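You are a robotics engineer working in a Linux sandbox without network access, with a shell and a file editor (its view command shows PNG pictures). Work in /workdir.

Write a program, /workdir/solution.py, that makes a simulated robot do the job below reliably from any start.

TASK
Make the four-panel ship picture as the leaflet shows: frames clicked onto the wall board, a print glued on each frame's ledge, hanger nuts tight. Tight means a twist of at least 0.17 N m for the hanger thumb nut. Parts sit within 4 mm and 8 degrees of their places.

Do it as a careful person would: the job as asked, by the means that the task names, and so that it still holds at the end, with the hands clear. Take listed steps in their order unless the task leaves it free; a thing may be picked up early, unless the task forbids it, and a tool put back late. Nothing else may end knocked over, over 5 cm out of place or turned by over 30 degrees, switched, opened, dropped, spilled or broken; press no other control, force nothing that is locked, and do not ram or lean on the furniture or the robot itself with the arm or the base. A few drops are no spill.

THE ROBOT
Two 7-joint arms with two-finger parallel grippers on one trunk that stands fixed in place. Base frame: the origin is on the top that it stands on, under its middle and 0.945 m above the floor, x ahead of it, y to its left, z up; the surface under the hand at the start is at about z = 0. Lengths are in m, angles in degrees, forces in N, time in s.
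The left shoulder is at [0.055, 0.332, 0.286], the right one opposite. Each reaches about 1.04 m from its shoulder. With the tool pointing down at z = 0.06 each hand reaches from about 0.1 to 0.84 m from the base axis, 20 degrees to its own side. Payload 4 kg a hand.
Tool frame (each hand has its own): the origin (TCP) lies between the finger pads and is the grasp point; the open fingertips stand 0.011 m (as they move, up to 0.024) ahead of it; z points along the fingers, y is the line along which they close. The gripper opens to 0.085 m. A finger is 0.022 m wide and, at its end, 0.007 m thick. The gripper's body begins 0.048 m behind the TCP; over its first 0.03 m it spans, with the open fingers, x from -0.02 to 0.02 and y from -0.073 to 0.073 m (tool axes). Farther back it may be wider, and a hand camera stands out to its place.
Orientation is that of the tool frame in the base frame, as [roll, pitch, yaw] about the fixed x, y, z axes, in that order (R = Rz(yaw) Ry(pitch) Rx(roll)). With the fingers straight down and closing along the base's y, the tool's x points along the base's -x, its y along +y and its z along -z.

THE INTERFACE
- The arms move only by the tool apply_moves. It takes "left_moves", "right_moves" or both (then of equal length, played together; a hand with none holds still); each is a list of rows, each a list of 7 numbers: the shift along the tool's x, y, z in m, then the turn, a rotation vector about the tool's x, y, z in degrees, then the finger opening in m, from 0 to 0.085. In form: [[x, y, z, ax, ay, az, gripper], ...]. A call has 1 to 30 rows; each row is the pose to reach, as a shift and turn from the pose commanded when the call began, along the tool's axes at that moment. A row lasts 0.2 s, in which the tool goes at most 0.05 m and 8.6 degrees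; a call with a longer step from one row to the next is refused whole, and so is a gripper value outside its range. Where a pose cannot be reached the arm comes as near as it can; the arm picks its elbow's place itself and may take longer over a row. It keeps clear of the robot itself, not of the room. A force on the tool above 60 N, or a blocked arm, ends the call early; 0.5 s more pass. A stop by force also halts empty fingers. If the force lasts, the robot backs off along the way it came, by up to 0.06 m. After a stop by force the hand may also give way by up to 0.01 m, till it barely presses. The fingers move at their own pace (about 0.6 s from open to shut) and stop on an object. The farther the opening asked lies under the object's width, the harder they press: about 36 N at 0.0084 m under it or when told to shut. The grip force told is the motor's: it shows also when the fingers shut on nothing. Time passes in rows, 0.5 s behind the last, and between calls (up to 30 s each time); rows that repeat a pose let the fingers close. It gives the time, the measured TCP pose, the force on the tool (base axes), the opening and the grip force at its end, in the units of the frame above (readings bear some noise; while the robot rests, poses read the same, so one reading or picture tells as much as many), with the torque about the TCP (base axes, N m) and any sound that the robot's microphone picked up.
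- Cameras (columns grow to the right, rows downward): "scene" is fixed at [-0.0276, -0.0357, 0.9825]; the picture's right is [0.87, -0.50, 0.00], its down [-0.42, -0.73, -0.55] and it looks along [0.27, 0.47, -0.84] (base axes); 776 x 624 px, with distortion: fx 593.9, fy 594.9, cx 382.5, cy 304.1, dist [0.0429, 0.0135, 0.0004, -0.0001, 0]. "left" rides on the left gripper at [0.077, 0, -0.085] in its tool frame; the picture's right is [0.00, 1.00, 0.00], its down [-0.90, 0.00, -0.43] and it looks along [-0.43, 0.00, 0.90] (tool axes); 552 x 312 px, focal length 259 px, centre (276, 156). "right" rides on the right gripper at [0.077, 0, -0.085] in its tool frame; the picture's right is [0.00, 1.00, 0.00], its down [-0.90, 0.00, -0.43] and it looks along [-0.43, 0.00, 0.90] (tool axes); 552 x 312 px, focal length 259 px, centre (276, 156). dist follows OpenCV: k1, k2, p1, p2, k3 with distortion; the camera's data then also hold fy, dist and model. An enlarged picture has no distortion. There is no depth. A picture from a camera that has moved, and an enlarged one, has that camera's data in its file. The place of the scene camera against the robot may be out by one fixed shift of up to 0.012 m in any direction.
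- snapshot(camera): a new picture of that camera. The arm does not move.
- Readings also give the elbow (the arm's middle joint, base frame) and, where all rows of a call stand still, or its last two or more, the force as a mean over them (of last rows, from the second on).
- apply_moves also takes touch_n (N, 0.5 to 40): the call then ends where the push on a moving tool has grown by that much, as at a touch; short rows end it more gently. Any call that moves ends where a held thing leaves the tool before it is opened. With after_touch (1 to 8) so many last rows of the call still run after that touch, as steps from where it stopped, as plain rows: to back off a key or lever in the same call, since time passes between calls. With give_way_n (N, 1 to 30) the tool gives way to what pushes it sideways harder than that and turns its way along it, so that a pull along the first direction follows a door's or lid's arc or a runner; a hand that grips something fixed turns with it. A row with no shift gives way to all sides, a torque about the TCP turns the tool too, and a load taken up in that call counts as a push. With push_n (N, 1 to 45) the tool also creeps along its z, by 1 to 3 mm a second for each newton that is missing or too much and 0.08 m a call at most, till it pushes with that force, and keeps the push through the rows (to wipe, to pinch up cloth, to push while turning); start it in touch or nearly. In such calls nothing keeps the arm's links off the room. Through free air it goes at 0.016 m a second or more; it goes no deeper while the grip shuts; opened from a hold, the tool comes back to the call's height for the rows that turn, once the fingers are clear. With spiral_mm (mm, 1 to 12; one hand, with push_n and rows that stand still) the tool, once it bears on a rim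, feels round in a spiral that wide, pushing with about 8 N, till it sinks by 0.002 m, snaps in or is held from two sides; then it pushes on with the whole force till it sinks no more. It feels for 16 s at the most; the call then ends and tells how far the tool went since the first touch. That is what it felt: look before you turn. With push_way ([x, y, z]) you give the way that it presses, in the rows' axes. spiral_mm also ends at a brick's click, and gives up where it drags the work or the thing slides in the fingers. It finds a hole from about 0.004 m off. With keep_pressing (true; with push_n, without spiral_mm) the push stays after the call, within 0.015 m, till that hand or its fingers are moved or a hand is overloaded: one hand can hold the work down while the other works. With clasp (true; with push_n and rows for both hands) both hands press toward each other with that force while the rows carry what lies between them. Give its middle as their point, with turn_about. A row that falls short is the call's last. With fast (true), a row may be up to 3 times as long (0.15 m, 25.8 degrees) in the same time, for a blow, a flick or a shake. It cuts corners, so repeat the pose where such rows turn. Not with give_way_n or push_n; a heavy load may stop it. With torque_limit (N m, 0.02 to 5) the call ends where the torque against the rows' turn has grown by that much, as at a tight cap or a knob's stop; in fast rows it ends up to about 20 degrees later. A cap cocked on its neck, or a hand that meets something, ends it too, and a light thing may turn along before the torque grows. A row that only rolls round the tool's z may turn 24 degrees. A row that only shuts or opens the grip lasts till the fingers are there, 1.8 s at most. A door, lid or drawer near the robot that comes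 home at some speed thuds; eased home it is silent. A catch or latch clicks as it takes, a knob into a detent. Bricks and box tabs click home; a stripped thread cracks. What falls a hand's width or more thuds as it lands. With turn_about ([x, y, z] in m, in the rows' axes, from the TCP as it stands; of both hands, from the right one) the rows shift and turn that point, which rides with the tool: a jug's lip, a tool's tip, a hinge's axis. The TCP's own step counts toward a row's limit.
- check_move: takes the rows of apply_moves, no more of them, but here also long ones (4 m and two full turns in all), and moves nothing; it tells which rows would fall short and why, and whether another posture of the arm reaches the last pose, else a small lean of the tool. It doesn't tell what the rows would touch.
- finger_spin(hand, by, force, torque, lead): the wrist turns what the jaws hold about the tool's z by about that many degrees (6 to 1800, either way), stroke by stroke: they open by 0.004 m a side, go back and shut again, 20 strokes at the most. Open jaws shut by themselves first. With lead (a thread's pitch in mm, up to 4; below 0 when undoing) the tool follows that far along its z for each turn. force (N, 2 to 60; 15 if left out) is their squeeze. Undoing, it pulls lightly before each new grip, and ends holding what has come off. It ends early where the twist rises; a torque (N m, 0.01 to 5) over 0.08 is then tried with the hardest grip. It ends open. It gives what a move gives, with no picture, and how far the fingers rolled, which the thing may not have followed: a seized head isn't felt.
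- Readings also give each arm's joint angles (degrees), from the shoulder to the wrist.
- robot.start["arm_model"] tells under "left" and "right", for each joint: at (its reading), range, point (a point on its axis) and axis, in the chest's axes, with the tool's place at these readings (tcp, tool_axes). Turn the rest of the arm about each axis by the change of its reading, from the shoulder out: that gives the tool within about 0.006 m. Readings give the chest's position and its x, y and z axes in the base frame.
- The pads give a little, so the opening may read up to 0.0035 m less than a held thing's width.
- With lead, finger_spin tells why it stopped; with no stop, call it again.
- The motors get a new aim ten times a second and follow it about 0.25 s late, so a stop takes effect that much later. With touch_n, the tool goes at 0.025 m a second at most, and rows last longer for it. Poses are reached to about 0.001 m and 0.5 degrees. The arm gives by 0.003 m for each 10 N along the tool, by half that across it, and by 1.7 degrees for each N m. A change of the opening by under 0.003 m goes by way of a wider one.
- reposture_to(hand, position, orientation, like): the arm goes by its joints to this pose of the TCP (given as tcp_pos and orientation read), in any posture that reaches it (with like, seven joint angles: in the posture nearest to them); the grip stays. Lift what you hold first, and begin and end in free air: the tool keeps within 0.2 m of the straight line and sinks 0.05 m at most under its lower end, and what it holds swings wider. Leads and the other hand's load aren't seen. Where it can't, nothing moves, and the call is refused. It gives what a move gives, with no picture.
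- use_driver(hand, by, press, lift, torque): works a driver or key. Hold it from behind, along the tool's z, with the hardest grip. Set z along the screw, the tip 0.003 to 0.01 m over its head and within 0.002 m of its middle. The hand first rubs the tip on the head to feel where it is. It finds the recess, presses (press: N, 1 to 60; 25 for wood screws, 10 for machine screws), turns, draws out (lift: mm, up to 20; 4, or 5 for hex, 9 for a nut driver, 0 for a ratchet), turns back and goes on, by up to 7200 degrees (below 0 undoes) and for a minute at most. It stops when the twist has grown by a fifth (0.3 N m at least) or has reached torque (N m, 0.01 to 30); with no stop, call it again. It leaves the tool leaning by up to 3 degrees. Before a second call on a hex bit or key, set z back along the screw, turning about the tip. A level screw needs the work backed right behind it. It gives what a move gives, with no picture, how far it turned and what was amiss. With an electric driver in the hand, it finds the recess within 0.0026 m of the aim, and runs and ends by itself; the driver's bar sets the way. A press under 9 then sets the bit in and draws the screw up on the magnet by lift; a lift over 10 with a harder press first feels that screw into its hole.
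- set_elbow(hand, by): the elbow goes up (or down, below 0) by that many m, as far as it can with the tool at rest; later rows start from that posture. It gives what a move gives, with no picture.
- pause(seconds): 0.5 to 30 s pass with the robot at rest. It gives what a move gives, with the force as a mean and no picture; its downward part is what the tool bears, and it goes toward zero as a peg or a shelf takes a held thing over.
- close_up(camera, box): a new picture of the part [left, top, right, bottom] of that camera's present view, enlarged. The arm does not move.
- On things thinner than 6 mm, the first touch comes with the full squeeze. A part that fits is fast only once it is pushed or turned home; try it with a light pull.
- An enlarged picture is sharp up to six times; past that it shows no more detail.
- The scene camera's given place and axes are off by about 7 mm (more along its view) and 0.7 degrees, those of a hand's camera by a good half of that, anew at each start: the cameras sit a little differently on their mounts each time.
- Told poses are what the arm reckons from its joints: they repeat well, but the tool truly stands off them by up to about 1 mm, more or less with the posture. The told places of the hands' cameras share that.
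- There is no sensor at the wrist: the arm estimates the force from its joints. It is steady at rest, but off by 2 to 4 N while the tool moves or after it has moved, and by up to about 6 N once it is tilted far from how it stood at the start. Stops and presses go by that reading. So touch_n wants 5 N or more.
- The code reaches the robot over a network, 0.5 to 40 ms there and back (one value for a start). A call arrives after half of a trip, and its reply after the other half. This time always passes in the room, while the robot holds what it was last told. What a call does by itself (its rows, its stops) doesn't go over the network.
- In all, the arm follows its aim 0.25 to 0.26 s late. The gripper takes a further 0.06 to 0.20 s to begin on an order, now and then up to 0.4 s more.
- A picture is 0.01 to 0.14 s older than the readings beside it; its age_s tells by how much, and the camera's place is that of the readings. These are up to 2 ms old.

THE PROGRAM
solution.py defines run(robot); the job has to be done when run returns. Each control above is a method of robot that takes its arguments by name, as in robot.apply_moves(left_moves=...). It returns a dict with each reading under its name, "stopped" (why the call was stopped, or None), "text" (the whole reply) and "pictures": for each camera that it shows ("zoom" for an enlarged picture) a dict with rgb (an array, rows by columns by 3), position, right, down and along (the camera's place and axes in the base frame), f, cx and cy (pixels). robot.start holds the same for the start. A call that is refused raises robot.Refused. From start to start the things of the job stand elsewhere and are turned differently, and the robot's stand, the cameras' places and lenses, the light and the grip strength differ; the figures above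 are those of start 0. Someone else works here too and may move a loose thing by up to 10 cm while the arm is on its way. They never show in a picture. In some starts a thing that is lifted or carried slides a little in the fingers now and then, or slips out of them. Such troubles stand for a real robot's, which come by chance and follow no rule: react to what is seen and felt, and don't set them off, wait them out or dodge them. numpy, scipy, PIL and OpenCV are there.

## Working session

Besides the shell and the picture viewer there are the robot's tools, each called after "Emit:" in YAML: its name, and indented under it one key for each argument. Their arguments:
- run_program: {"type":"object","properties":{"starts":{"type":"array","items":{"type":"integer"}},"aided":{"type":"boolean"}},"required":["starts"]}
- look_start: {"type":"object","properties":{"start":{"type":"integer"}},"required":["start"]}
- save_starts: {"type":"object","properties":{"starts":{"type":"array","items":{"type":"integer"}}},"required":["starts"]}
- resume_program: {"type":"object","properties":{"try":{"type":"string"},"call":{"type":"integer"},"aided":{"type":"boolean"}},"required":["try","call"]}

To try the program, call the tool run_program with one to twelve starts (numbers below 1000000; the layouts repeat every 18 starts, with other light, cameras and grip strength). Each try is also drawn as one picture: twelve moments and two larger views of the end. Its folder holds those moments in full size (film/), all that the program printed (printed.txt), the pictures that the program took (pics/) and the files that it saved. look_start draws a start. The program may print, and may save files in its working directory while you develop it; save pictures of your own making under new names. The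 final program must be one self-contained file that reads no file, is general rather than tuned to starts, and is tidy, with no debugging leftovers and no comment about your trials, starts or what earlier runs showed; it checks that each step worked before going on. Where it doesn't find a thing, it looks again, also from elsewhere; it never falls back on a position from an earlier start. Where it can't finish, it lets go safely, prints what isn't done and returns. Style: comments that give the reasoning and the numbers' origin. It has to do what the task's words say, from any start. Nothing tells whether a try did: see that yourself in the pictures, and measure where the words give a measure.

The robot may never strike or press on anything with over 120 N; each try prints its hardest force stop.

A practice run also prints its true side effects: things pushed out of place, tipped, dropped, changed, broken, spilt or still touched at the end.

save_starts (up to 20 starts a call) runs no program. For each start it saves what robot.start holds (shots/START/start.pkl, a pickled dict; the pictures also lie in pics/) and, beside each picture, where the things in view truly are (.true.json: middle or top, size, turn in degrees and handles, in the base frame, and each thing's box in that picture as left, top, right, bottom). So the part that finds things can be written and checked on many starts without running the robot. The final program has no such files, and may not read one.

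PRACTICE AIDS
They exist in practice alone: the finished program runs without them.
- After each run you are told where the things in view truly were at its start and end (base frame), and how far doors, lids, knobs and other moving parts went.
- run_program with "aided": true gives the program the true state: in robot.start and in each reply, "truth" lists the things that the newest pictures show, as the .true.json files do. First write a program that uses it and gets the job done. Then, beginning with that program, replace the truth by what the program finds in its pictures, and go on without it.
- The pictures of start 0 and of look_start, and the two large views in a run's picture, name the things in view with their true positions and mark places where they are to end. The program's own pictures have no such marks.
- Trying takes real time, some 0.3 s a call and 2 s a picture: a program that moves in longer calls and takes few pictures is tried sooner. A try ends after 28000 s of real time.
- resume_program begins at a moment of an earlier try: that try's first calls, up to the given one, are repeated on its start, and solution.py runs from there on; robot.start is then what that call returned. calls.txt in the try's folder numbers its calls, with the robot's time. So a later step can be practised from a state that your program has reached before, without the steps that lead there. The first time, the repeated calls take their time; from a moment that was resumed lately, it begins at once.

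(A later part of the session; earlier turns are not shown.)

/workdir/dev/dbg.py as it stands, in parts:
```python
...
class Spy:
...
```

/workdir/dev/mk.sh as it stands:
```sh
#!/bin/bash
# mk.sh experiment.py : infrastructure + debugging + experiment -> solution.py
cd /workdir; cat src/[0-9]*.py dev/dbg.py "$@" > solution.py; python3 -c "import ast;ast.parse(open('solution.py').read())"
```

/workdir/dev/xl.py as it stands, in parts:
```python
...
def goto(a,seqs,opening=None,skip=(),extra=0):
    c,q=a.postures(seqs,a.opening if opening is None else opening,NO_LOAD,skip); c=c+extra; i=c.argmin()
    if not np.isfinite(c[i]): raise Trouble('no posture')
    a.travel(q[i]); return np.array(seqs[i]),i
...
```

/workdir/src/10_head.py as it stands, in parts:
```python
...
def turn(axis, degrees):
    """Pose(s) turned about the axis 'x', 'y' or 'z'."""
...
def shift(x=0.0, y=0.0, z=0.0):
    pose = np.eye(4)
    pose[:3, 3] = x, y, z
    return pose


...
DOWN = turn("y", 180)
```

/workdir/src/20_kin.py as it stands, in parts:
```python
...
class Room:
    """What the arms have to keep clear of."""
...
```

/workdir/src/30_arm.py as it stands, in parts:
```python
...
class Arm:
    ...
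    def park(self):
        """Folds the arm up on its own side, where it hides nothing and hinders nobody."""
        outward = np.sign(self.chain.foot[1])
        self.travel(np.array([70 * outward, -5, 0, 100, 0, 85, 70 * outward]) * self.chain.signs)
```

Emit:
resume_program:
  try: "019_start0"
  call: 53
  aided: true

```text
start 0: the program ran to its end; ended at 218 s after 90 calls; force stops 0; side effects: sp nut1 is still touched; picture: runs/021_start0/film.png
truly, at the start (base frame, m): wall board middle [0.318, 0.5, 0.015], turned -90.0 degrees; rock print middle [0.482, 0.13, 0.021], turned -92.0 degrees; bow print middle [0.318, 0.135, 0.021], turned -92.0 degrees; stern print middle [0.479, 0.04, 0.021], turned -92.0 degrees; wave print middle [0.315, 0.045, 0.021], turned -92.0 degrees; brass wall hanger middle [0.133, 0.565, 0.002], turned 54.0 degrees; brass wall hanger middle [0.171, 0.74, 0.002], turned -70.0 degrees; small box frame middle [0.228, 0.851, 0.011], turned -123.0 degrees; small box frame middle [0.379, 0.996, 0.011], turned -2.0 degrees; small box frame middle [0.495, 0.797, 0.011], turned -86.0 degrees; small box frame middle [0.505, 0.951, 0.011], turned 4.0 degrees; hanger thumb nut middle [0.134, 0.235, 0.007], turned -34.0 degrees; hanger thumb nut middle [0.186, 0.298, 0.007], turned 174.0 degrees; print rest middle [0.398, 0.087, 0.009], turned -92.0 degrees; small glue bottle middle [0.381, 0.228, 0.063], turned -95.0 degrees; fourth turn button middle [0.336, -0.137, 0.026], turned to 0.0 degrees (shut 0.0, open 110.0)
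truly, at the end (base frame, m): wall board middle [0.317, 0.5, 0.015], turned -90.0 degrees; rock print middle [0.482, 0.13, 0.021], turned -92.0 degrees; bow print middle [0.318, 0.135, 0.021], turned -92.0 degrees; stern print middle [0.479, 0.04, 0.021], turned -92.0 degrees; wave print middle [0.315, 0.045, 0.021], turned -92.0 degrees; brass wall hanger middle [0.411, 0.62, 0.016], turned -90.0 degrees; small box frame middle [0.228, 0.851, 0.011], turned -123.0 degrees; small box frame middle [0.379, 0.996, 0.011], turned -2.0 degrees; small box frame middle [0.495, 0.797, 0.011], turned -86.0 degrees; small box frame middle [0.505, 0.951, 0.011], turned 4.0 degrees; hanger thumb nut middle [0.134, 0.235, 0.007], turned -34.0 degrees; hanger thumb nut middle [0.407, 0.62, 0.025], turned -125.0 degrees; hanger rest middle [0.324, 0.731, 0.005], turned 0.0 degrees; ship picture leaflet middle [0.533, 0.455, 0.133], turned -90.0 degrees; small glue bottle middle [0.381, 0.228, 0.063], turned -95.0 degrees
truly, parts that move: fourth turn button turns from 0 (shut) to 110 (open) degrees: 0 at the start, 0 to 0 on the way, 0 at the end
```

```bash
cd /workdir; d=$(ls -d runs/* | tail -1); grep -v "snapshot" $d/log.txt | grep "^    \|TRUTH\|stopped\|heard" | sed "s/ q=\[[^]]*\]//; s/TRUTH \[('hanger thumb nut',/nut/; s/TRUTH \[('wall board',/B/" | cut -c1-260 | tr -s ' ' | paste -sd'|' | fold -w 4000; grep "#" $d/log.txt | tail -1
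```

```text
 back yaw -104.6 aim -104.9 [0.03, -0.13, -0.03]| turn yaw 104.8 aim 105.1 [-0.1, -0.1, -0.05]| back yaw -105.0 aim -104.9 [0.17, -0.08, -0.02]| nut [0.409, 0.62, 0.03], 84.0, 0)]| turn yaw 105.0 aim 105.1 [0.01, -0.04, -0.05]| back yaw -105.0 aim -104.9 [0.15, -0.08, 0.02]| turn yaw 104.4 aim 105.1 [0.15, 0.0, -0.05]| back yaw -104.8 aim -104.9 [0.07, -0.12, -0.04]| turn yaw 104.7 aim 105.1 [0.09, 0.03, -0.01]| back yaw -105.0 aim -104.9 [-0.24, -0.27, -0.02]| turn yaw 104.8 aim 105.1 [0.18, 0.09, -0.05]| back yaw -104.9 aim -104.9 [0.11, -0.17, -0.03]| turn yaw 104.8 aim 105.1 [-0.14, -0.26, -0.16]| back yaw -105.1 aim -104.9 [0.05, -0.19, -0.14]| nut [0.409, 0.619, 0.028], 82.0, 0)]| turn yaw 104.6 aim 105.1 [-0.11, -0.06, -0.15]| back yaw -105.1 aim -104.9 [0.06, -0.07, -0.1]| turn yaw 104.6 aim 105.1 [-0.23, -0.06, 0.04]| back yaw -105.2 aim -104.9 [0.06, -0.01, -0.06]| turn yaw 104.5 aim 105.1 [0.16, -0.18, -0.09]| back yaw -105.0 aim -104.9 [0.15, 0.02, 0.07]| turn yaw 105.2 aim 105.1 [0.15, -0.04, -0.11]| back yaw -105.1 aim -104.9 [0.09, -0.04, -0.11]| turn yaw 105.1 aim 105.1 [0.06, -0.3, -0.15]| back yaw -105.0 aim -104.9 [0.18, -0.28, -0.06]| nut [0.409, 0.619, 0.026], 83.0, 0)]| turn yaw 105.0 aim 105.1 [0.19, -0.03, -0.12]| back yaw -105.0 aim -104.9 [-0.18, -0.09, -0.07]| turn yaw 105.0 aim 105.1 [-0.13, -0.02, -0.04]| back yaw -104.9 aim -104.9 [0.02, -0.19, -0.13]| turn yaw 105.1 aim 105.1 [-0.06, -0.35, -0.09]| back yaw -104.9 aim -104.9 [0.03, 0.01, -0.09]| turn yaw 105.3 aim 105.1 [0.09, -0.21, -0.01]| back yaw -104.8 aim -104.9 [0.0, -0.11, -0.06]| #66 l t=207 apply_ 8r[0.0, 0.0, 0.4, 0.0, 0.0, 150.0, 18.0] {'torque_limit': 0.15} p=[407.0, 620.3, 43.5] f=[-4.4, 0.1, 1.1] w=23.0 gf=18.1 ['stopped in row 3 (left hand): the torque grew by the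 amount asked; the commanded pose is now the measured one']| turn yaw -129.6 aim -129.6 [0.06, -0.14, -0.09]| nut [0.407, 0.62, 0.025], -108.0, 0)]| mid yaw -179.6 aim -180.0 [0.18, -0.14, -0.08]| grip yaw -179.4 aim -180.0 [0.2, -0.26, 0.1]| step yaw 178.1 aim 177.0 [0.02, -0.17, 0.28]| nut [0.407, 0.62, 0.025], -111.0, 0)]| B [0.318, 0.5, 0.015], -90.0, 0)]| step yaw 175.2 aim 174.0 [0.14, -0.08, 0.32]| nut [0.407, 0.62, 0.025], -114.0, 0)]| B [0.317, 0.5, 0.015], -90.0, 0)]| step yaw 172.1 aim 171.0 [0.1, -0.22, 0.39]| nut [0.407, 0.62, 0.025], -117.0, 0)]| B [0.317, 0.5, 0.015], -90.0, 0)]| step yaw 169.3 aim 168.0 [-0.14, -0.14, 0.3]| nut [0.407, 0.62, 0.025], -119.0, 0)]| B [0.317, 0.5, 0.015], -90.0, 0)]| step yaw 166.3 aim 165.0 [-0.16, -0.09, 0.49]| nut [0.407, 0.62, 0.025], -122.0, 0)]| B [0.317, 0.5, 0.015], -90.0, 0)]| step yaw 163.3 aim 162.0 [-0.08, -0.12, 0.34]| nut [0.407, 0.62, 0.025], -124.0, 0)]| B [0.317, 0.5, 0.015], -90.0, 0)]| step yaw 160.3 aim 159.0 [0.14, -0.09, 0.36]| nut [0.407, 0.62, 0.025], -124.0, 0)]| B [0.317, 0.5, 0.015], -90.0, 0)]| step yaw 157.1 aim 156.0 [-0.17, -0.05, 0.44]| nut [0.407, 0.62, 0.025], -125.0, 0)]| B [0.317, 0.5, 0.015], -90.0, 0)]| step yaw 154.1 aim 153.0 [0.1, -0.34, 0.37]| nut [0.407, 0.62, 0.025], -125.0, 0)]| B [0.317, 0.5, 0.015], -90.0, 0)]| step yaw 151.0 aim 150.0 [0.08, 0.03, 0.29]| nut [0.407, 0.62, 0.025], -125.0, 0)]| B [0.317, 0.5, 0.015], -90.0, 0)]
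  #90 snapshot left
```

```bash
cd /workdir
cat >> dev/dbg.py <<'E'
def keep(arm,pic,tag):
    arm.robot.k=getattr(arm.robot,'__dict__').get('k',0)+1
    d={k:v for k,v in pic.items() if k!='rgb'}; d['png']=cv2.imencode('.png',pic['rgb'])[1]
    pickle.dump(dict(pic=d,tool=arm.pose,opening=arm.opening,side=arm.side,truth=arm.robot.truth,tag=tag),open('k%03d_%s.pkl'%(arm.robot.k,tag),'wb'))
E
cat > dev/e5.py <<'E'
CAM=shift(.077,0,-.085)@turn('y',-25.5)@turn('z',90)
def run(robot):
    robot=Spy(robot); room=Room(); L,R=[Arm(robot,h,room) for h in('left','right')]
    R.park()
    for a,ys in((L,(.78,.45,.1)),(R,(-.3,))):
        if a is R: L.park()
        for y in ys:
            S,i=goto(a,[[shift(.22,y,.56)@turn('z',r)@turn('y',t)@DOWN@shift(-.077,0,.085)] for r in(0,) for t in(17,)])
            keep(a,robot.snapshot(camera=a.side)['pictures'][a.side],'survey')
E
dev/mk.sh dev/xl.py dev/e5.py; cat runs/017_start0/pics/011_zoom.json; echo; cat runs/017_start0/pics/010_left.json
```

```text
{"position": [0.335, 0.6196, 0.1425], "right": [-0.0011, 1.0, 0.0032], "down": [0.9023, -0.0004, 0.4313], "along": [0.4313, 0.0033, -0.9022], "f": 1036.9, "cx": 276.0, "cy": 24.0, "age_s": 0.033}
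{"position": [0.335, 0.6195, 0.1425], "right": [-0.0011, 1.0, 0.0032], "down": [0.9022, -0.0005, 0.4313], "along": [0.4313, 0.0033, -0.9022], "f": 259.2, "cx": 276.0, "cy": 156.0, "age_s": 0.047}
```

Emit:
run_program:
  starts: [6,9,11,12,14,3]
  aided: true

```text
start 6: the program crashed; ended at 7 s after 2 calls; force stops 0; side effects: none; picture: runs/022_start6/film.png
truly, at the start (base frame, m): wall board middle [0.18, 0.545, 0.015], turned -180.0 degrees; rock print middle [0.34, 0.162, 0.021], turned -95.0 degrees; bow print middle [0.176, 0.176, 0.021], turned -95.0 degrees; stern print middle [0.332, 0.072, 0.021], turned -95.0 degrees; wave print middle [0.169, 0.086, 0.021], turned -95.0 degrees; brass wall hanger middle [0.176, 0.692, 0.012], turned 99.0 degrees; brass wall hanger middle [0.238, 0.786, 0.002], turned -102.0 degrees; small box frame middle [0.097, 0.794, 0.011], turned -92.0 degrees; small box frame middle [0.182, 0.967, 0.011], turned -173.0 degrees; small box frame middle [0.438, 0.826, 0.011], turned -84.0 degrees; small box frame middle [0.326, 0.986, 0.011], turned 154.0 degrees; hanger thumb nut middle [0.209, 0.382, 0.007], turned 50.0 degrees; hanger thumb nut middle [0.259, 0.295, 0.007], turned -168.0 degrees; print rest middle [0.254, 0.124, 0.009], turned -95.0 degrees; hanger rest middle [0.243, 0.71, 0.005], turned 11.0 degrees; fifth turn button middle [0.365, -0.137, 0.026], turned to 0.0 degrees (shut 0.0, open 110.0)
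truly, at the end (base frame, m): wall board middle [0.18, 0.545, 0.015], turned -180.0 degrees; rock print middle [0.34, 0.162, 0.021], turned -95.0 degrees; bow print middle [0.176, 0.176, 0.021], turned -95.0 degrees; stern print middle [0.332, 0.072, 0.021], turned -95.0 degrees; wave print middle [0.169, 0.086, 0.021], turned -95.0 degrees; brass wall hanger middle [0.176, 0.692, 0.012], turned 99.0 degrees; brass wall hanger middle [0.238, 0.786, 0.002], turned -102.0 degrees; small box frame middle [0.097, 0.794, 0.011], turned -92.0 degrees; small box frame middle [0.182, 0.967, 0.011], turned -173.0 degrees; small box frame middle [0.438, 0.826, 0.011], turned -84.0 degrees; small box frame middle [0.326, 0.986, 0.011], turned 154.0 degrees; hanger thumb nut middle [0.209, 0.382, 0.007], turned 50.0 degrees; hanger thumb nut middle [0.259, 0.295, 0.007], turned -168.0 degrees; hanger rest middle [0.243, 0.71, 0.005], turned 11.0 degrees
truly, parts that move: fifth turn button turns from 0 (shut) to 110 (open) degrees: 0 at the start, 0 to 0 on the way, 0 at the end; second turn button turns from 0 (shut) to 110 (open) degrees: 0 at the start, 0 to 0 on the way, 0 at the end; sixth turn button turns from 0 (shut) to 110 (open) degrees: 0 at the start, 0 to 0 on the way, 0 at the end
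Traceback (most recent call last):
  File "solution.py", line 510, in run
    S,i=goto(a,[[shift(.22,y,.56)@turn('z',r)@turn('y',t)@DOWN@shift(-.077,0,.085)] for r in(0,) for t in(17,)])
        ~~~~^^^^^^^^^^^^^^^^^^^^^^^^^^^^^^^^^^^^^^^^^^^^^^^^^^^^^^^^^^^^^^^^^^^^^^^^^^^^^^^^^^^^^^^^^^^^^^^^^^^^
  File "solution.py", line 467, in goto
    if not np.isfinite(c[i]): raise Trouble('no posture')
                              ^^^^^^^^^^^^^^^^^^^^^^^^^^^
<run_path>.Trouble: no posture

start 9: the program crashed; ended at 7 s after 2 calls; force stops 0; side effects: none; picture: runs/022_start9/film.png
truly, at the start (base frame, m): wall board middle [0.323, 0.512, 0.015], turned -89.0 degrees; rock print middle [0.445, 0.135, 0.021], turned -97.0 degrees; bow print middle [0.282, 0.154, 0.021], turned -97.0 degrees; stern print middle [0.435, 0.046, 0.021], turned -97.0 degrees; wave print middle [0.272, 0.065, 0.021], turned -97.0 degrees; brass wall hanger middle [0.161, 0.573, 0.002], turned 50.0 degrees; brass wall hanger middle [0.352, 0.737, 0.012], turned 80.0 degrees; small box frame middle [0.267, 0.864, 0.011], turned -81.0 degrees; small box frame middle [0.234, 1.014, 0.011], turned 54.0 degrees; small box frame middle [0.469, 0.812, 0.011], turned -94.0 degrees; small box frame middle [0.451, 0.965, 0.011], turned -163.0 degrees; hanger thumb nut middle [0.189, 0.362, 0.007], turned 3.0 degrees; hanger thumb nut middle [0.238, 0.259, 0.007], turned -108.0 degrees; print rest middle [0.359, 0.1, 0.009], turned -97.0 degrees; hanger rest middle [0.345, 0.732, 0.005], turned 2.0 degrees; fourth turn button middle [0.336, -0.137, 0.026], turned to 0.0 degrees (shut 0.0, open 110.0)
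truly, at the end (base frame, m): wall board middle [0.323, 0.512, 0.015], turned -89.0 degrees; rock print middle [0.445, 0.135, 0.021], turned -97.0 degrees; bow print middle [0.282, 0.154, 0.021], turned -97.0 degrees; stern print middle [0.435, 0.046, 0.021], turned -97.0 degrees; wave print middle [0.272, 0.065, 0.021], turned -97.0 degrees; brass wall hanger middle [0.161, 0.573, 0.002], turned 50.0 degrees; brass wall hanger middle [0.352, 0.737, 0.012], turned 80.0 degrees; small box frame middle [0.267, 0.864, 0.011], turned -81.0 degrees; small box frame middle [0.234, 1.014, 0.011], turned 54.0 degrees; small box frame middle [0.469, 0.812, 0.011], turned -94.0 degrees; small box frame middle [0.451, 0.965, 0.011], turned -163.0 degrees; hanger thumb nut middle [0.189, 0.362, 0.007], turned 3.0 degrees; hanger thumb nut middle [0.238, 0.259, 0.007], turned -108.0 degrees; hanger rest middle [0.345, 0.732, 0.005], turned 2.0 degrees
truly, parts that move: fourth turn button turns from 0 (shut) to 110 (open) degrees: 0 at the start, 0 to 0 on the way, 0 at the end; second turn button turns from 0 (shut) to 110 (open) degrees: 0 at the start, 0 to 0 on the way, 0 at the end
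Traceback (most recent call last):
  File "solution.py", line 510, in run
    S,i=goto(a,[[shift(.22,y,.56)@turn('z',r)@turn('y',t)@DOWN@shift(-.077,0,.085)] for r in(0,) for t in(17,)])
        ~~~~^^^^^^^^^^^^^^^^^^^^^^^^^^^^^^^^^^^^^^^^^^^^^^^^^^^^^^^^^^^^^^^^^^^^^^^^^^^^^^^^^^^^^^^^^^^^^^^^^^^^
  File "solution.py", line 467, in goto
    if not np.isfinite(c[i]): raise Trouble('no posture')
                              ^^^^^^^^^^^^^^^^^^^^^^^^^^^
<run_path>.Trouble: no posture

start 11: the program crashed; ended at 7 s after 2 calls; force stops 0; side effects: none; picture: runs/022_start11/film.png
truly, at the start (base frame, m): wall board middle [0.222, 0.515, 0.015], turned 1.0 degrees; rock print middle [0.429, 0.165, 0.021], turned -91.0 degrees; bow print middle [0.265, 0.168, 0.021], turned -91.0 degrees; stern print middle [0.427, 0.075, 0.021], turned -91.0 degrees; wave print middle [0.263, 0.078, 0.021], turned -91.0 degrees; brass wall hanger middle [0.224, 0.731, 0.008], turned -77.0 degrees; brass wall hanger middle [0.182, 0.673, 0.002], turned 114.0 degrees; small box frame middle [0.241, 0.814, 0.011], turned 77.0 degrees; small box frame middle [0.242, 0.98, 0.011], turned 103.0 degrees; small box frame middle [0.452, 0.819, 0.011], turned -97.0 degrees; small box frame middle [0.486, 0.982, 0.011], turned 40.0 degrees; hanger thumb nut middle [0.362, 0.34, 0.007], turned -137.0 degrees; hanger thumb nut middle [0.361, -0.053, 0.007], turned -164.0 degrees; print rest middle [0.346, 0.122, 0.009], turned -91.0 degrees; small glue bottle middle [0.294, 0.283, 0.063], turned -82.0 degrees; fourth turn button middle [0.336, -0.137, 0.026], turned to 0.0 degrees (shut 0.0, open 110.0)
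truly, at the end (base frame, m): wall board middle [0.222, 0.515, 0.015], turned 1.0 degrees; rock print middle [0.429, 0.165, 0.021], turned -91.0 degrees; bow print middle [0.265, 0.168, 0.021], turned -91.0 degrees; stern print middle [0.427, 0.075, 0.021], turned -91.0 degrees; wave print middle [0.263, 0.078, 0.021], turned -91.0 degrees; brass wall hanger middle [0.224, 0.731, 0.008], turned -77.0 degrees; brass wall hanger middle [0.182, 0.673, 0.002], turned 114.0 degrees; small box frame middle [0.241, 0.814, 0.011], turned 77.0 degrees; small box frame middle [0.242, 0.98, 0.011], turned 103.0 degrees; small box frame middle [0.452, 0.819, 0.011], turned -97.0 degrees; small box frame middle [0.486, 0.982, 0.011], turned 40.0 degrees; hanger thumb nut middle [0.362, 0.34, 0.007], turned -137.0 degrees; hanger thumb nut middle [0.361, -0.053, 0.007], turned -164.0 degrees; hanger rest middle [0.32, 0.732, 0.005], turned 0.0 degrees
truly, parts that move: fourth turn button turns from 0 (shut) to 110 (open) degrees: 0 at the start, 0 to 0 on the way, 0 at the end; second turn button turns from 0 (shut) to 110 (open) degrees: 0 at the start, 0 to 0 on the way, 0 at the end; first turn button turns from 0 (shut) to 110 (open) degrees: 0 at the start, 0 to 0 on the way, 0 at the end; sixth turn button turns from 0 (shut) to 110 (open) degrees: 0 at the start, 0 to 0 on the way, 0 at the end
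Traceback (most recent call last):
  File "solution.py", line 510, in run
    S,i=goto(a,[[shift(.22,y,.56)@turn('z',r)@turn('y',t)@DOWN@shift(-.077,0,.085)] for r in(0,) for t in(17,)])
        ~~~~^^^^^^^^^^^^^^^^^^^^^^^^^^^^^^^^^^^^^^^^^^^^^^^^^^^^^^^^^^^^^^^^^^^^^^^^^^^^^^^^^^^^^^^^^^^^^^^^^^^^
  File "solution.py", line 467, in goto
    if not np.isfinite(c[i]): raise Trouble('no posture')
                              ^^^^^^^^^^^^^^^^^^^^^^^^^^^
<run_path>.Trouble: no posture

start 12: the program crashed; ended at 12 s after 2 calls; force stops 0; side effects: none; picture: runs/022_start12/film.png
truly, at the start (base frame, m): wall board middle [0.213, -0.089, 0.015], turned -85.0 degrees; rock print middle [0.453, -0.419, 0.021], turned -90.0 degrees; bow print middle [0.289, -0.42, 0.021], turned -90.0 degrees; stern print middle [0.453, -0.509, 0.021], turned -90.0 degrees; wave print middle [0.289, -0.51, 0.021], turned -90.0 degrees; brass wall hanger middle [0.289, 0.282, 0.002], turned 90.0 degrees; brass wall hanger middle [0.336, 0.135, 0.012], turned -92.0 degrees; small box frame middle [0.123, 0.172, 0.011], turned -99.0 degrees; small box frame middle [0.207, 0.36, 0.011], turned -80.0 degrees; small box frame middle [0.43, 0.215, 0.011], turned -83.0 degrees; small box frame middle [0.492, 0.357, 0.011], turned -1.0 degrees; hanger thumb nut middle [0.052, -0.252, 0.007], turned -155.0 degrees; hanger thumb nut middle [0.472, -0.599, 0.007], turned 156.0 degrees; ship picture leaflet middle [0.533, -0.113, 0.133], turned -87.0 degrees; print rest middle [0.371, -0.464, 0.009], turned -90.0 degrees; small glue bottle middle [0.368, -0.218, 0.063], turned -82.0 degrees
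truly, at the end (base frame, m): wall board middle [0.213, -0.089, 0.015], turned -85.0 degrees; rock print middle [0.453, -0.419, 0.021], turned -90.0 degrees; bow print middle [0.289, -0.42, 0.021], turned -90.0 degrees; stern print middle [0.453, -0.509, 0.021], turned -90.0 degrees; wave print middle [0.289, -0.51, 0.021], turned -90.0 degrees; brass wall hanger middle [0.289, 0.282, 0.002], turned 90.0 degrees; brass wall hanger middle [0.336, 0.135, 0.012], turned -92.0 degrees; small box frame middle [0.123, 0.172, 0.011], turned -99.0 degrees; small box frame middle [0.207, 0.36, 0.011], turned -80.0 degrees; small box frame middle [0.43, 0.215, 0.011], turned -83.0 degrees; small box frame middle [0.492, 0.357, 0.011], turned -1.0 degrees; hanger thumb nut middle [0.052, -0.252, 0.007], turned -155.0 degrees; hanger thumb nut middle [0.472, -0.599, 0.007], turned 156.0 degrees; ship picture leaflet middle [0.533, -0.113, 0.133], turned -87.0 degrees; small glue bottle middle [0.368, -0.218, 0.063], turned -82.0 degrees; hanger rest middle [0.293, 0.137, 0.005], turned -2.0 degrees
truly, parts that move: fourth turn button turns from 0 (shut) to 110 (open) degrees: 0 at the start, 0 to 0 on the way, 0 at the end
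Traceback (most recent call last):
  File "solution.py", line 510, in run
    S,i=goto(a,[[shift(.22,y,.56)@turn('z',r)@turn('y',t)@DOWN@shift(-.077,0,.085)] for r in(0,) for t in(17,)])
        ~~~~^^^^^^^^^^^^^^^^^^^^^^^^^^^^^^^^^^^^^^^^^^^^^^^^^^^^^^^^^^^^^^^^^^^^^^^^^^^^^^^^^^^^^^^^^^^^^^^^^^^^
  File "solution.py", line 467, in goto
    if not np.isfinite(c[i]): raise Trouble('no posture')
                              ^^^^^^^^^^^^^^^^^^^^^^^^^^^
<run_path>.Trouble: no posture

start 14: the program crashed; ended at 7 s after 2 calls; force stops 0; side effects: none; picture: runs/022_start14/film.png
truly, at the start (base frame, m): wall board middle [0.324, 0.198, 0.015], turned -91.0 degrees; rock print middle [0.416, -0.173, 0.021], turned -86.0 degrees; bow print middle [0.252, -0.184, 0.021], turned -86.0 degrees; stern print middle [0.422, -0.262, 0.021], turned -86.0 degrees; wave print middle [0.258, -0.274, 0.021], turned -86.0 degrees; brass wall hanger middle [0.151, 0.414, 0.002], turned -6.0 degrees; brass wall hanger middle [0.318, 0.441, 0.012], turned -91.0 degrees; small box frame middle [0.28, 0.517, 0.011], turned -88.0 degrees; small box frame middle [0.224, 0.682, 0.011], turned -52.0 degrees; small box frame middle [0.472, 0.537, 0.011], turned -90.0 degrees; small box frame middle [0.414, 0.703, 0.011], turned -21.0 degrees; hanger thumb nut middle [0.203, -0.034, 0.007], turned 120.0 degrees; hanger thumb nut middle [0.093, 0.1, 0.007], turned -35.0 degrees; small glue bottle middle [0.418, -0.06, 0.063], turned -85.0 degrees; hanger rest middle [0.275, 0.442, 0.005], turned -1.0 degrees; ship picture leaflet middle [0.541, 0.207, 0.133], turned -90.0 degrees
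truly, at the end (base frame, m): wall board middle [0.324, 0.198, 0.015], turned -91.0 degrees; rock print middle [0.416, -0.173, 0.021], turned -86.0 degrees; bow print middle [0.252, -0.184, 0.021], turned -86.0 degrees; stern print middle [0.422, -0.262, 0.021], turned -86.0 degrees; wave print middle [0.258, -0.274, 0.021], turned -86.0 degrees; brass wall hanger middle [0.151, 0.414, 0.002], turned -6.0 degrees; brass wall hanger middle [0.318, 0.441, 0.012], turned -91.0 degrees; small box frame middle [0.28, 0.517, 0.011], turned -88.0 degrees; small box frame middle [0.224, 0.682, 0.011], turned -52.0 degrees; small box frame middle [0.472, 0.537, 0.011], turned -90.0 degrees; small box frame middle [0.414, 0.703, 0.011], turned -21.0 degrees; hanger thumb nut middle [0.203, -0.034, 0.007], turned 120.0 degrees; hanger thumb nut middle [0.093, 0.1, 0.007], turned -35.0 degrees; hanger rest middle [0.275, 0.442, 0.005], turned -1.0 degrees; ship picture leaflet middle [0.541, 0.207, 0.133], turned -90.0 degrees; long walnut moulding middle [0.365, -0.625, 0.011], turned 0.0 degrees
truly, parts that move: fifth turn button turns from 0 (shut) to 110 (open) degrees: 0 at the start, 0 to 0 on the way, 0 at the end; fourth turn button turns from 0 (shut) to 110 (open) degrees: 0 at the start, 0 to 0 on the way, 0 at the end
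Traceback (most recent call last):
  File "solution.py", line 510, in run
    S,i=goto(a,[[shift(.22,y,.56)@turn('z',r)@turn('y',t)@DOWN@shift(-.077,0,.085)] for r in(0,) for t in(17,)])
        ~~~~^^^^^^^^^^^^^^^^^^^^^^^^^^^^^^^^^^^^^^^^^^^^^^^^^^^^^^^^^^^^^^^^^^^^^^^^^^^^^^^^^^^^^^^^^^^^^^^^^^^^
  File "solution.py", line 467, in goto
    if not np.isfinite(c[i]): raise Trouble('no posture')
                              ^^^^^^^^^^^^^^^^^^^^^^^^^^^
<run_path>.Trouble: no posture

start 3: the program crashed; ended at 7 s after 2 calls; force stops 0; side effects: none; picture: runs/022_start3/film.png
truly, at the start (base frame, m): wall board middle [0.318, 0.5, 0.015], turned -90.0 degrees; rock print middle [0.457, 0.175, 0.021], turned -90.0 degrees; bow print middle [0.293, 0.175, 0.021], turned -90.0 degrees; stern print middle [0.457, 0.085, 0.021], turned -90.0 degrees; wave print middle [0.293, 0.085, 0.021], turned -90.0 degrees; brass wall hanger middle [0.165, 0.423, 0.002], turned 51.0 degrees; brass wall hanger middle [0.104, 0.593, 0.002], turned 149.0 degrees; small box frame middle [0.264, 0.807, 0.011], turned -87.0 degrees; small box frame middle [0.306, 0.961, 0.011], turned 26.0 degrees; small box frame middle [0.507, 0.838, 0.011], turned -86.0 degrees; small box frame middle [0.488, 1.007, 0.011], turned 15.0 degrees; hanger thumb nut middle [0.34, -0.017, 0.007], turned 88.0 degrees; hanger thumb nut middle [0.427, 0.263, 0.007], turned 22.0 degrees; print rest middle [0.375, 0.13, 0.009], turned -90.0 degrees; fifth turn button middle [0.415, -0.137, 0.026], turned to 0.0 degrees (shut 0.0, open 110.0); fourth turn button middle [0.336, -0.137, 0.026], turned to 0.0 degrees (shut 0.0, open 110.0)
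truly, at the end (base frame, m): wall board middle [0.318, 0.5, 0.015], turned -90.0 degrees; rock print middle [0.457, 0.175, 0.021], turned -90.0 degrees; bow print middle [0.293, 0.175, 0.021], turned -90.0 degrees; stern print middle [0.457, 0.085, 0.021], turned -90.0 degrees; wave print middle [0.293, 0.085, 0.021], turned -90.0 degrees; brass wall hanger middle [0.165, 0.423, 0.002], turned 51.0 degrees; brass wall hanger middle [0.104, 0.593, 0.002], turned 149.0 degrees; small box frame middle [0.264, 0.807, 0.011], turned -87.0 degrees; small box frame middle [0.306, 0.961, 0.011], turned 26.0 degrees; small box frame middle [0.507, 0.838, 0.011], turned -86.0 degrees; small box frame middle [0.488, 1.007, 0.011], turned 15.0 degrees; hanger thumb nut middle [0.427, 0.263, 0.007], turned 22.0 degrees; hanger rest middle [0.32, 0.732, 0.005], turned 0.0 degrees
truly, parts that move: fifth turn button turns from 0 (shut) to 110 (open) degrees: 0 at the start, 0 to 0 on the way, 0 at the end; fourth turn button turns from 0 (shut) to 110 (open) degrees: 0 at the start, 0 to 0 on the way, 0 at the end; second turn button turns from 0 (shut) to 110 (open) degrees: 0 at the start, 0 to 0 on the way, 0 at the end; first turn button turns from 0 (shut) to 110 (open) degrees: 0 at the start, 0 to 0 on the way, 0 at the end
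Traceback (most recent call last):
  File "solution.py", line 510, in run
    S,i=goto(a,[[shift(.22,y,.56)@turn('z',r)@turn('y',t)@DOWN@shift(-.077,0,.085)] for r in(0,) for t in(17,)])
        ~~~~^^^^^^^^^^^^^^^^^^^^^^^^^^^^^^^^^^^^^^^^^^^^^^^^^^^^^^^^^^^^^^^^^^^^^^^^^^^^^^^^^^^^^^^^^^^^^^^^^^^^
  File "solution.py", line 467, in goto
    if not np.isfinite(c[i]): raise Trouble('no posture')
                              ^^^^^^^^^^^^^^^^^^^^^^^^^^^
<run_path>.Trouble: no posture
```

```bash
cd /workdir; ls; ls src dev; wc -l src/*.py; cat src/10_head.py src/20_kin.py
```

```text
dev
pics
runs
shots
solution.py
src
start0
v
dev:
cam.py
dbg.py
drawlay.py
e1.py
e2.py
e3.py
e4.py
e5.py
ev.sh
feas.py
g1.py
g2.py
g3.py
geo.py
kin.py
last.sh
lay.py
lg.sh
m0L.npy
mk.sh
mont.py
t.py
x0.py
xl.py

src:
10_head.py
20_kin.py
30_arm.py
   81 src/10_head.py
  177 src/20_kin.py
  163 src/30_arm.py
  421 total
"""Builds the four-panel ship picture: frames, glue, prints, hangers, nuts.

Lengths are in m, angles in degrees, forces in N. A pose is a 4 x 4 matrix in the base frame.
"""
import itertools

import cv2
import numpy as np
from scipy import ndimage
from scipy.optimize import least_squares
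from scipy.spatial.transform import Rotation

UP = np.array([0.0, 0.0, 1.0])


class Trouble(Exception):
    """A step did not work out; the caller may try it again."""


# ---------------------------------------------------------------- poses

def turn(axis, degrees):
    """Pose(s) turned about the axis 'x', 'y' or 'z'."""
    angle = np.radians(np.asarray(degrees, float))
    i, j = {"x": (1, 2), "y": (2, 0), "z": (0, 1)}[axis]
    pose = np.tile(np.eye(4), angle.shape + (1, 1))
    pose[..., i, i] = pose[..., j, j] = np.cos(angle)
    pose[..., j, i] = np.sin(angle)
    pose[..., i, j] = -np.sin(angle)
    return pose


def shift(x=0.0, y=0.0, z=0.0):
    pose = np.eye(4)
    pose[:3, 3] = x, y, z
    return pose


def flat(x, y, z, yaw):
    """Pose of a thing that lies level."""
    return shift(x, y, z) @ turn("z", yaw)


def pose_of(position, rotation):
    pose = shift(*position)
    pose[:3, :3] = rotation
    return pose


def inverse(pose):
    return np.linalg.inv(pose)


def carry(pose, points):
    """Points given in the pose's own frame, in the frame that the pose is given in."""
    return np.asarray(points, float) @ pose[:3, :3].T + pose[:3, 3]


def yaw_of(pose):
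    return np.degrees(np.arctan2(pose[1, 0], pose[0, 0]))


def wrap(degrees, period=360.0):
    return (degrees + period / 2) % period - period / 2


def rotvec_of(pose):
    return Rotation.from_matrix(pose[:3, :3]).as_rotvec(degrees=True)


def norm(vectors):
    return np.linalg.norm(vectors, axis=-1)


def gap(a, b):
    """Level distance between two poses."""
    return norm(a[:2, 3] - b[:2, 3])


# Tool pointing straight down, closing along y, its camera on the -x side.
DOWN = turn("y", 180)


# ---------------------------------------------------------------- kinematics and room

def tip_ahead(opening):
    """How far the fingertips stand ahead of the TCP: they swing on 57 mm links."""
    return np.sqrt(0.0571 ** 2 - (opening / 2 - 0.0049) ** 2) - 0.0327


class Chain:
    """One arm's joints. Stretched upright, their axes alternate between z and y."""

    ELBOWS = np.array([0.0, -20, 20, -45, 45, -70, 70])  # third-joint angles to choose from

    def __init__(self, start, side):
        model = start["arm_model"][side]
        points = np.vstack([model["point"], model["tcp"]]) + start["chest position"]
        axes = np.array(model["axis"], float)
        for i in range(7):
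            back = Rotation.from_rotvec(-model["at"][i] * axes[i] / norm(axes[i]), degrees=True)
            points[i + 1:] = points[i] + back.apply(points[i + 1:] - points[i])
            axes[i:] = back.apply(axes[i:])
        self.signs = np.sign(axes.sum(axis=1))
        self.limits = np.array(model["range"], float)
        self.foot = points[0]
        self.links = np.diff(points, axis=0)

    def forward(self, joints):
        """Places of the joints (n, 7, 3) and poses of the tool (n, 4, 4)."""
        joints = np.atleast_2d(joints)
        pose, places = shift(*self.foot)[None].repeat(len(joints), 0), []
        for i in range(7):
            places.append(pose[:, :3, 3])
            pose = pose @ turn("zy"[i % 2], self.signs[i] * joints[:, i]) @ shift(*self.links[i])
        return np.stack(places, 1), pose @ turn("z", 180)

    def solve(self, poses, elbow, flip):
        """Joint angles for tool poses, given the third joint and the wrist's sense (+1 or -1).

        Closed form: the distance of the wrist fixes joint 4, its direction joints 1 and 2, and
        what is left of the turn joints 5 to 7. All three arguments broadcast; NaN is no reach.
        """
        upper, fore = self.links[1:3, 2].sum(), self.links[3:5, 2].sum()
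        a, b = self.links[0:2, 1].sum(), self.links[2:4, 1].sum()  # sideways steps in the arm
        wrist = poses[..., :3, 3] - poses[..., :3, 2] * self.links[5:, 2].sum()
        x, y, z = np.moveaxis(wrist - self.foot - UP * self.links[0, 2], -1, 0)
        t3 = np.radians(elbow * self.signs[2])
        rest = x * x + y * y + z * z - a * a - b * b - upper ** 2 - fore ** 2 - 2 * a * b * np.cos(t3)
        u, v = 2 * upper * fore, 2 * a * fore * np.sin(t3)
        with np.errstate(invalid="ignore"):
            t4 = np.arctan2(v, u) + np.arccos(rest / np.hypot(u, v))
            vx = fore * np.sin(t4) * np.cos(t3) - b * np.sin(t3)
            vy = fore * np.sin(t4) * np.sin(t3) + b * np.cos(t3) + a
            out = np.sqrt(x * x + y * y - vy * vy)
        t2 = np.arctan2(out, z) - np.arctan2(vx, upper + fore * np.cos(t4))
        t1 = np.arctan2(y, x) - np.arctan2(vy, out)
        first = np.degrees(np.broadcast_arrays(t1, t2, t3, t4))
        arm = turn("z", first[0]) @ turn("y", first[1]) @ turn("z", first[2]) @ turn("y", first[3])
        w = np.swapaxes(arm[..., :3, :3], -1, -2) @ (poses @ turn("z", 180))[..., :3, :3]
        last = np.degrees(np.broadcast_arrays(
            np.arctan2(flip * w[..., 1, 2], flip * w[..., 0, 2]),
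            flip * np.arccos(np.clip(w[..., 2, 2], -1, 1)),
            np.arctan2(flip * w[..., 2, 1], -flip * w[..., 2, 0])))
        return wrap(np.stack(np.broadcast_arrays(*first, *last), -1) * self.signs)

    def slack(self, joints):
        """Degrees to the nearest stop; a nearly stretched elbow or wrist counts as one."""
        room = np.minimum(joints - self.limits[:, 0], self.limits[:, 1] - joints).min(-1)
        stretched = np.minimum(joints[..., 3] - 15, np.abs(joints[..., 5]) - 8)
        return np.nan_to_num(np.minimum(room, stretched), nan=-1.0)


# The arm is covered with balls, rows of (x, y, z, radius). Six each lie along upper arm and
# forearm; those of wrist, gripper body and cameras are in the tool frame.
LINK_RADII = [0.052, 0.046, 0.046, 0.048, 0.055, 0.068, 0.055, 0.044, 0.042, 0.042, 0.05, 0.056]
HAND_BALLS = np.array([
    [0, 0, -0.26, 0.044], [0, 0, -0.21, 0.042], [0, 0, -0.16, 0.042], [0, 0, -0.12, 0.043],
    [0, 0, -0.085, 0.039], [0.052, 0.026, -0.155, 0.026], [0.052, -0.026, -0.155, 0.026],
    [0.05, 0, -0.11, 0.02], [0.083, 0, -0.096, 0.024]])
BODY_BALLS = len(LINK_RADII) + len(HAND_BALLS)  # all further ones are fingers or what they hold
NO_LOAD = np.empty((0, 4))


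def hand_balls(opening, load=NO_LOAD):
    half, tip = opening / 2, tip_ahead(opening)
    finger = [[0, 0.03 + 0.55 * half, -0.055, 0.022], [0, half + 0.012, tip - 0.048, 0.017],
              [0, half + 0.004, tip - 0.024, 0.011]]
    finger += [[x, half + 0.0035, tip - 0.004, 0.004] for x in (-0.007, 0, 0.007)]
    return np.vstack([HAND_BALLS, finger, np.multiply(finger, [1, -1, 1, 1]), load])


def box_balls(pose, size):
    """Balls along the long middle lines of a flat box."""
    radius = max(size[2] / 2, 0.008)
    x, y = (np.linspace(-1, 1, n) * max(s / 2 - radius / 2, 0) for s, n in zip(size, (2, 4)))
    return np.array([[*carry(pose, [a, b, 0]), radius] for a in x for b in y])


def to_segment(points, a, b):
    a, b = np.asarray(a, float), np.asarray(b, float)
    along = np.clip(((points - a) * (b - a)).sum(-1) / ((b - a) ** 2).sum(-1), 0, 1)
    return norm(points - a - along[..., None] * (b - a))


def to_box(points, pose, size):
    beyond = np.abs(carry(inverse(pose), points)) - np.divide(size, 2)
    return norm(np.maximum(beyond, 0)) + np.minimum(beyond.max(-1), 0)


class Thing:
    """Something on the bench; its pose is that of the middle of its box."""

    def __init__(self, kind, pose, size):
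        self.kind, self.pose, self.size = kind, pose, np.array(size, float)


class Room:
    """What the arms have to keep clear of."""

    CLUTTER = 0.04  # no flat thing on the bench stands higher: a frame on the board is 0.036

    def __init__(self):
        self.leaflet = None  # middle of its foot, x pointing to the wall behind it
        self.things = []
        self.arms = []

    def distance(self, points, skip):
        """From points to the wall, the leaflets, the robot's mast and the standing bottle."""
        # Until the leaflet is seen, it may stand anywhere along a wall that is close by.
        foot = shift(0.39) if self.leaflet is None else self.leaflet
        x, y, z = np.moveaxis(carry(inverse(foot), points), -1, 0)
        # The sheet, 0.42 wide, leans back at 62 degrees up to 0.265; its stand reaches 0.193 back
        # to the wall. The leaflet of the next job begins 0.8 to the right.
        beside = -1.0 if self.leaflet is None else np.minimum(np.abs(y) - 0.212, y + 0.8)
        found = np.maximum(np.maximum(0.475 * z - 0.88 * x, z - 0.268), beside)
        found = np.minimum(found, foot[0, 3] + 0.195 - points[..., 0])
        for a, b, radius in (([0.06, 0, 0.09], [-0.08, 0, 0.07], 0.05),
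                             ([0, 0, 0.1], [-0.25, 0, 0.95], 0.04),
                             ([-0.15, -0.05, 0.95], [-0.15, 0.05, 0.95], 0.13)):
            found = np.minimum(found, to_segment(points, a, b) - radius)
        for thing in self.things:
            if thing.size[2] > self.CLUTTER and thing not in skip:
                found = np.minimum(found, to_box(points, thing.pose, thing.size))
        return found

    def clearance(self, arm, joints, balls, working=False, skip=()):
        """Least free distance for each posture.

        On the way the whole arm has to stay over the clutter. When working, fingers and load may go
        down between the things; those in skip are the ones that they are meant to touch.
        """
        places, tool = arm.chain.forward(joints)
        along = np.linspace(0, 1, 7)[1:, None]
        links = [places[:, None, i] + along * (places[:, None, i + 2] - places[:, None, i])
                 for i in (1, 3)]
        hand = balls[:, :3] @ np.swapaxes(tool[:, :3, :3], 1, 2) + tool[:, None, :3, 3]
        points = np.concatenate(links + [hand], 1)
        radii = np.r_[LINK_RADII, balls[:, 3]]
        found = self.distance(points, skip)
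        for other in self.arms:
            if other is arm:
                column = to_segment(hand, arm.chain.foot * [1, 1, 0], places[0, 1]) - 0.055
                upper = to_segment(hand, places[:, None, 1], places[:, None, 3]) - 0.055
                found[:, len(LINK_RADII):] = np.minimum(found[:, len(LINK_RADII):],
                                                        np.minimum(column, upper))
            elif other not in skip:
                for a, b, radius in other.capsules():
                    found = np.minimum(found, to_segment(points, a, b) - radius)
        if not working:
            return (np.minimum(found, points[..., 2] - self.CLUTTER) - radii).min(1)
        found[:, :BODY_BALLS] = np.minimum(found, points[..., 2] - 0.015)[:, :BODY_BALLS]
        for thing in self.things:
            if thing not in skip:
                # Next to low things, whose places are well known, 8 mm less room will do.
                near = to_box(hand, thing.pose, thing.size) + 0.008
                found[:, len(LINK_RADII):] = np.minimum(found[:, len(LINK_RADII):], near)
        return (found - radii).min(1)
```

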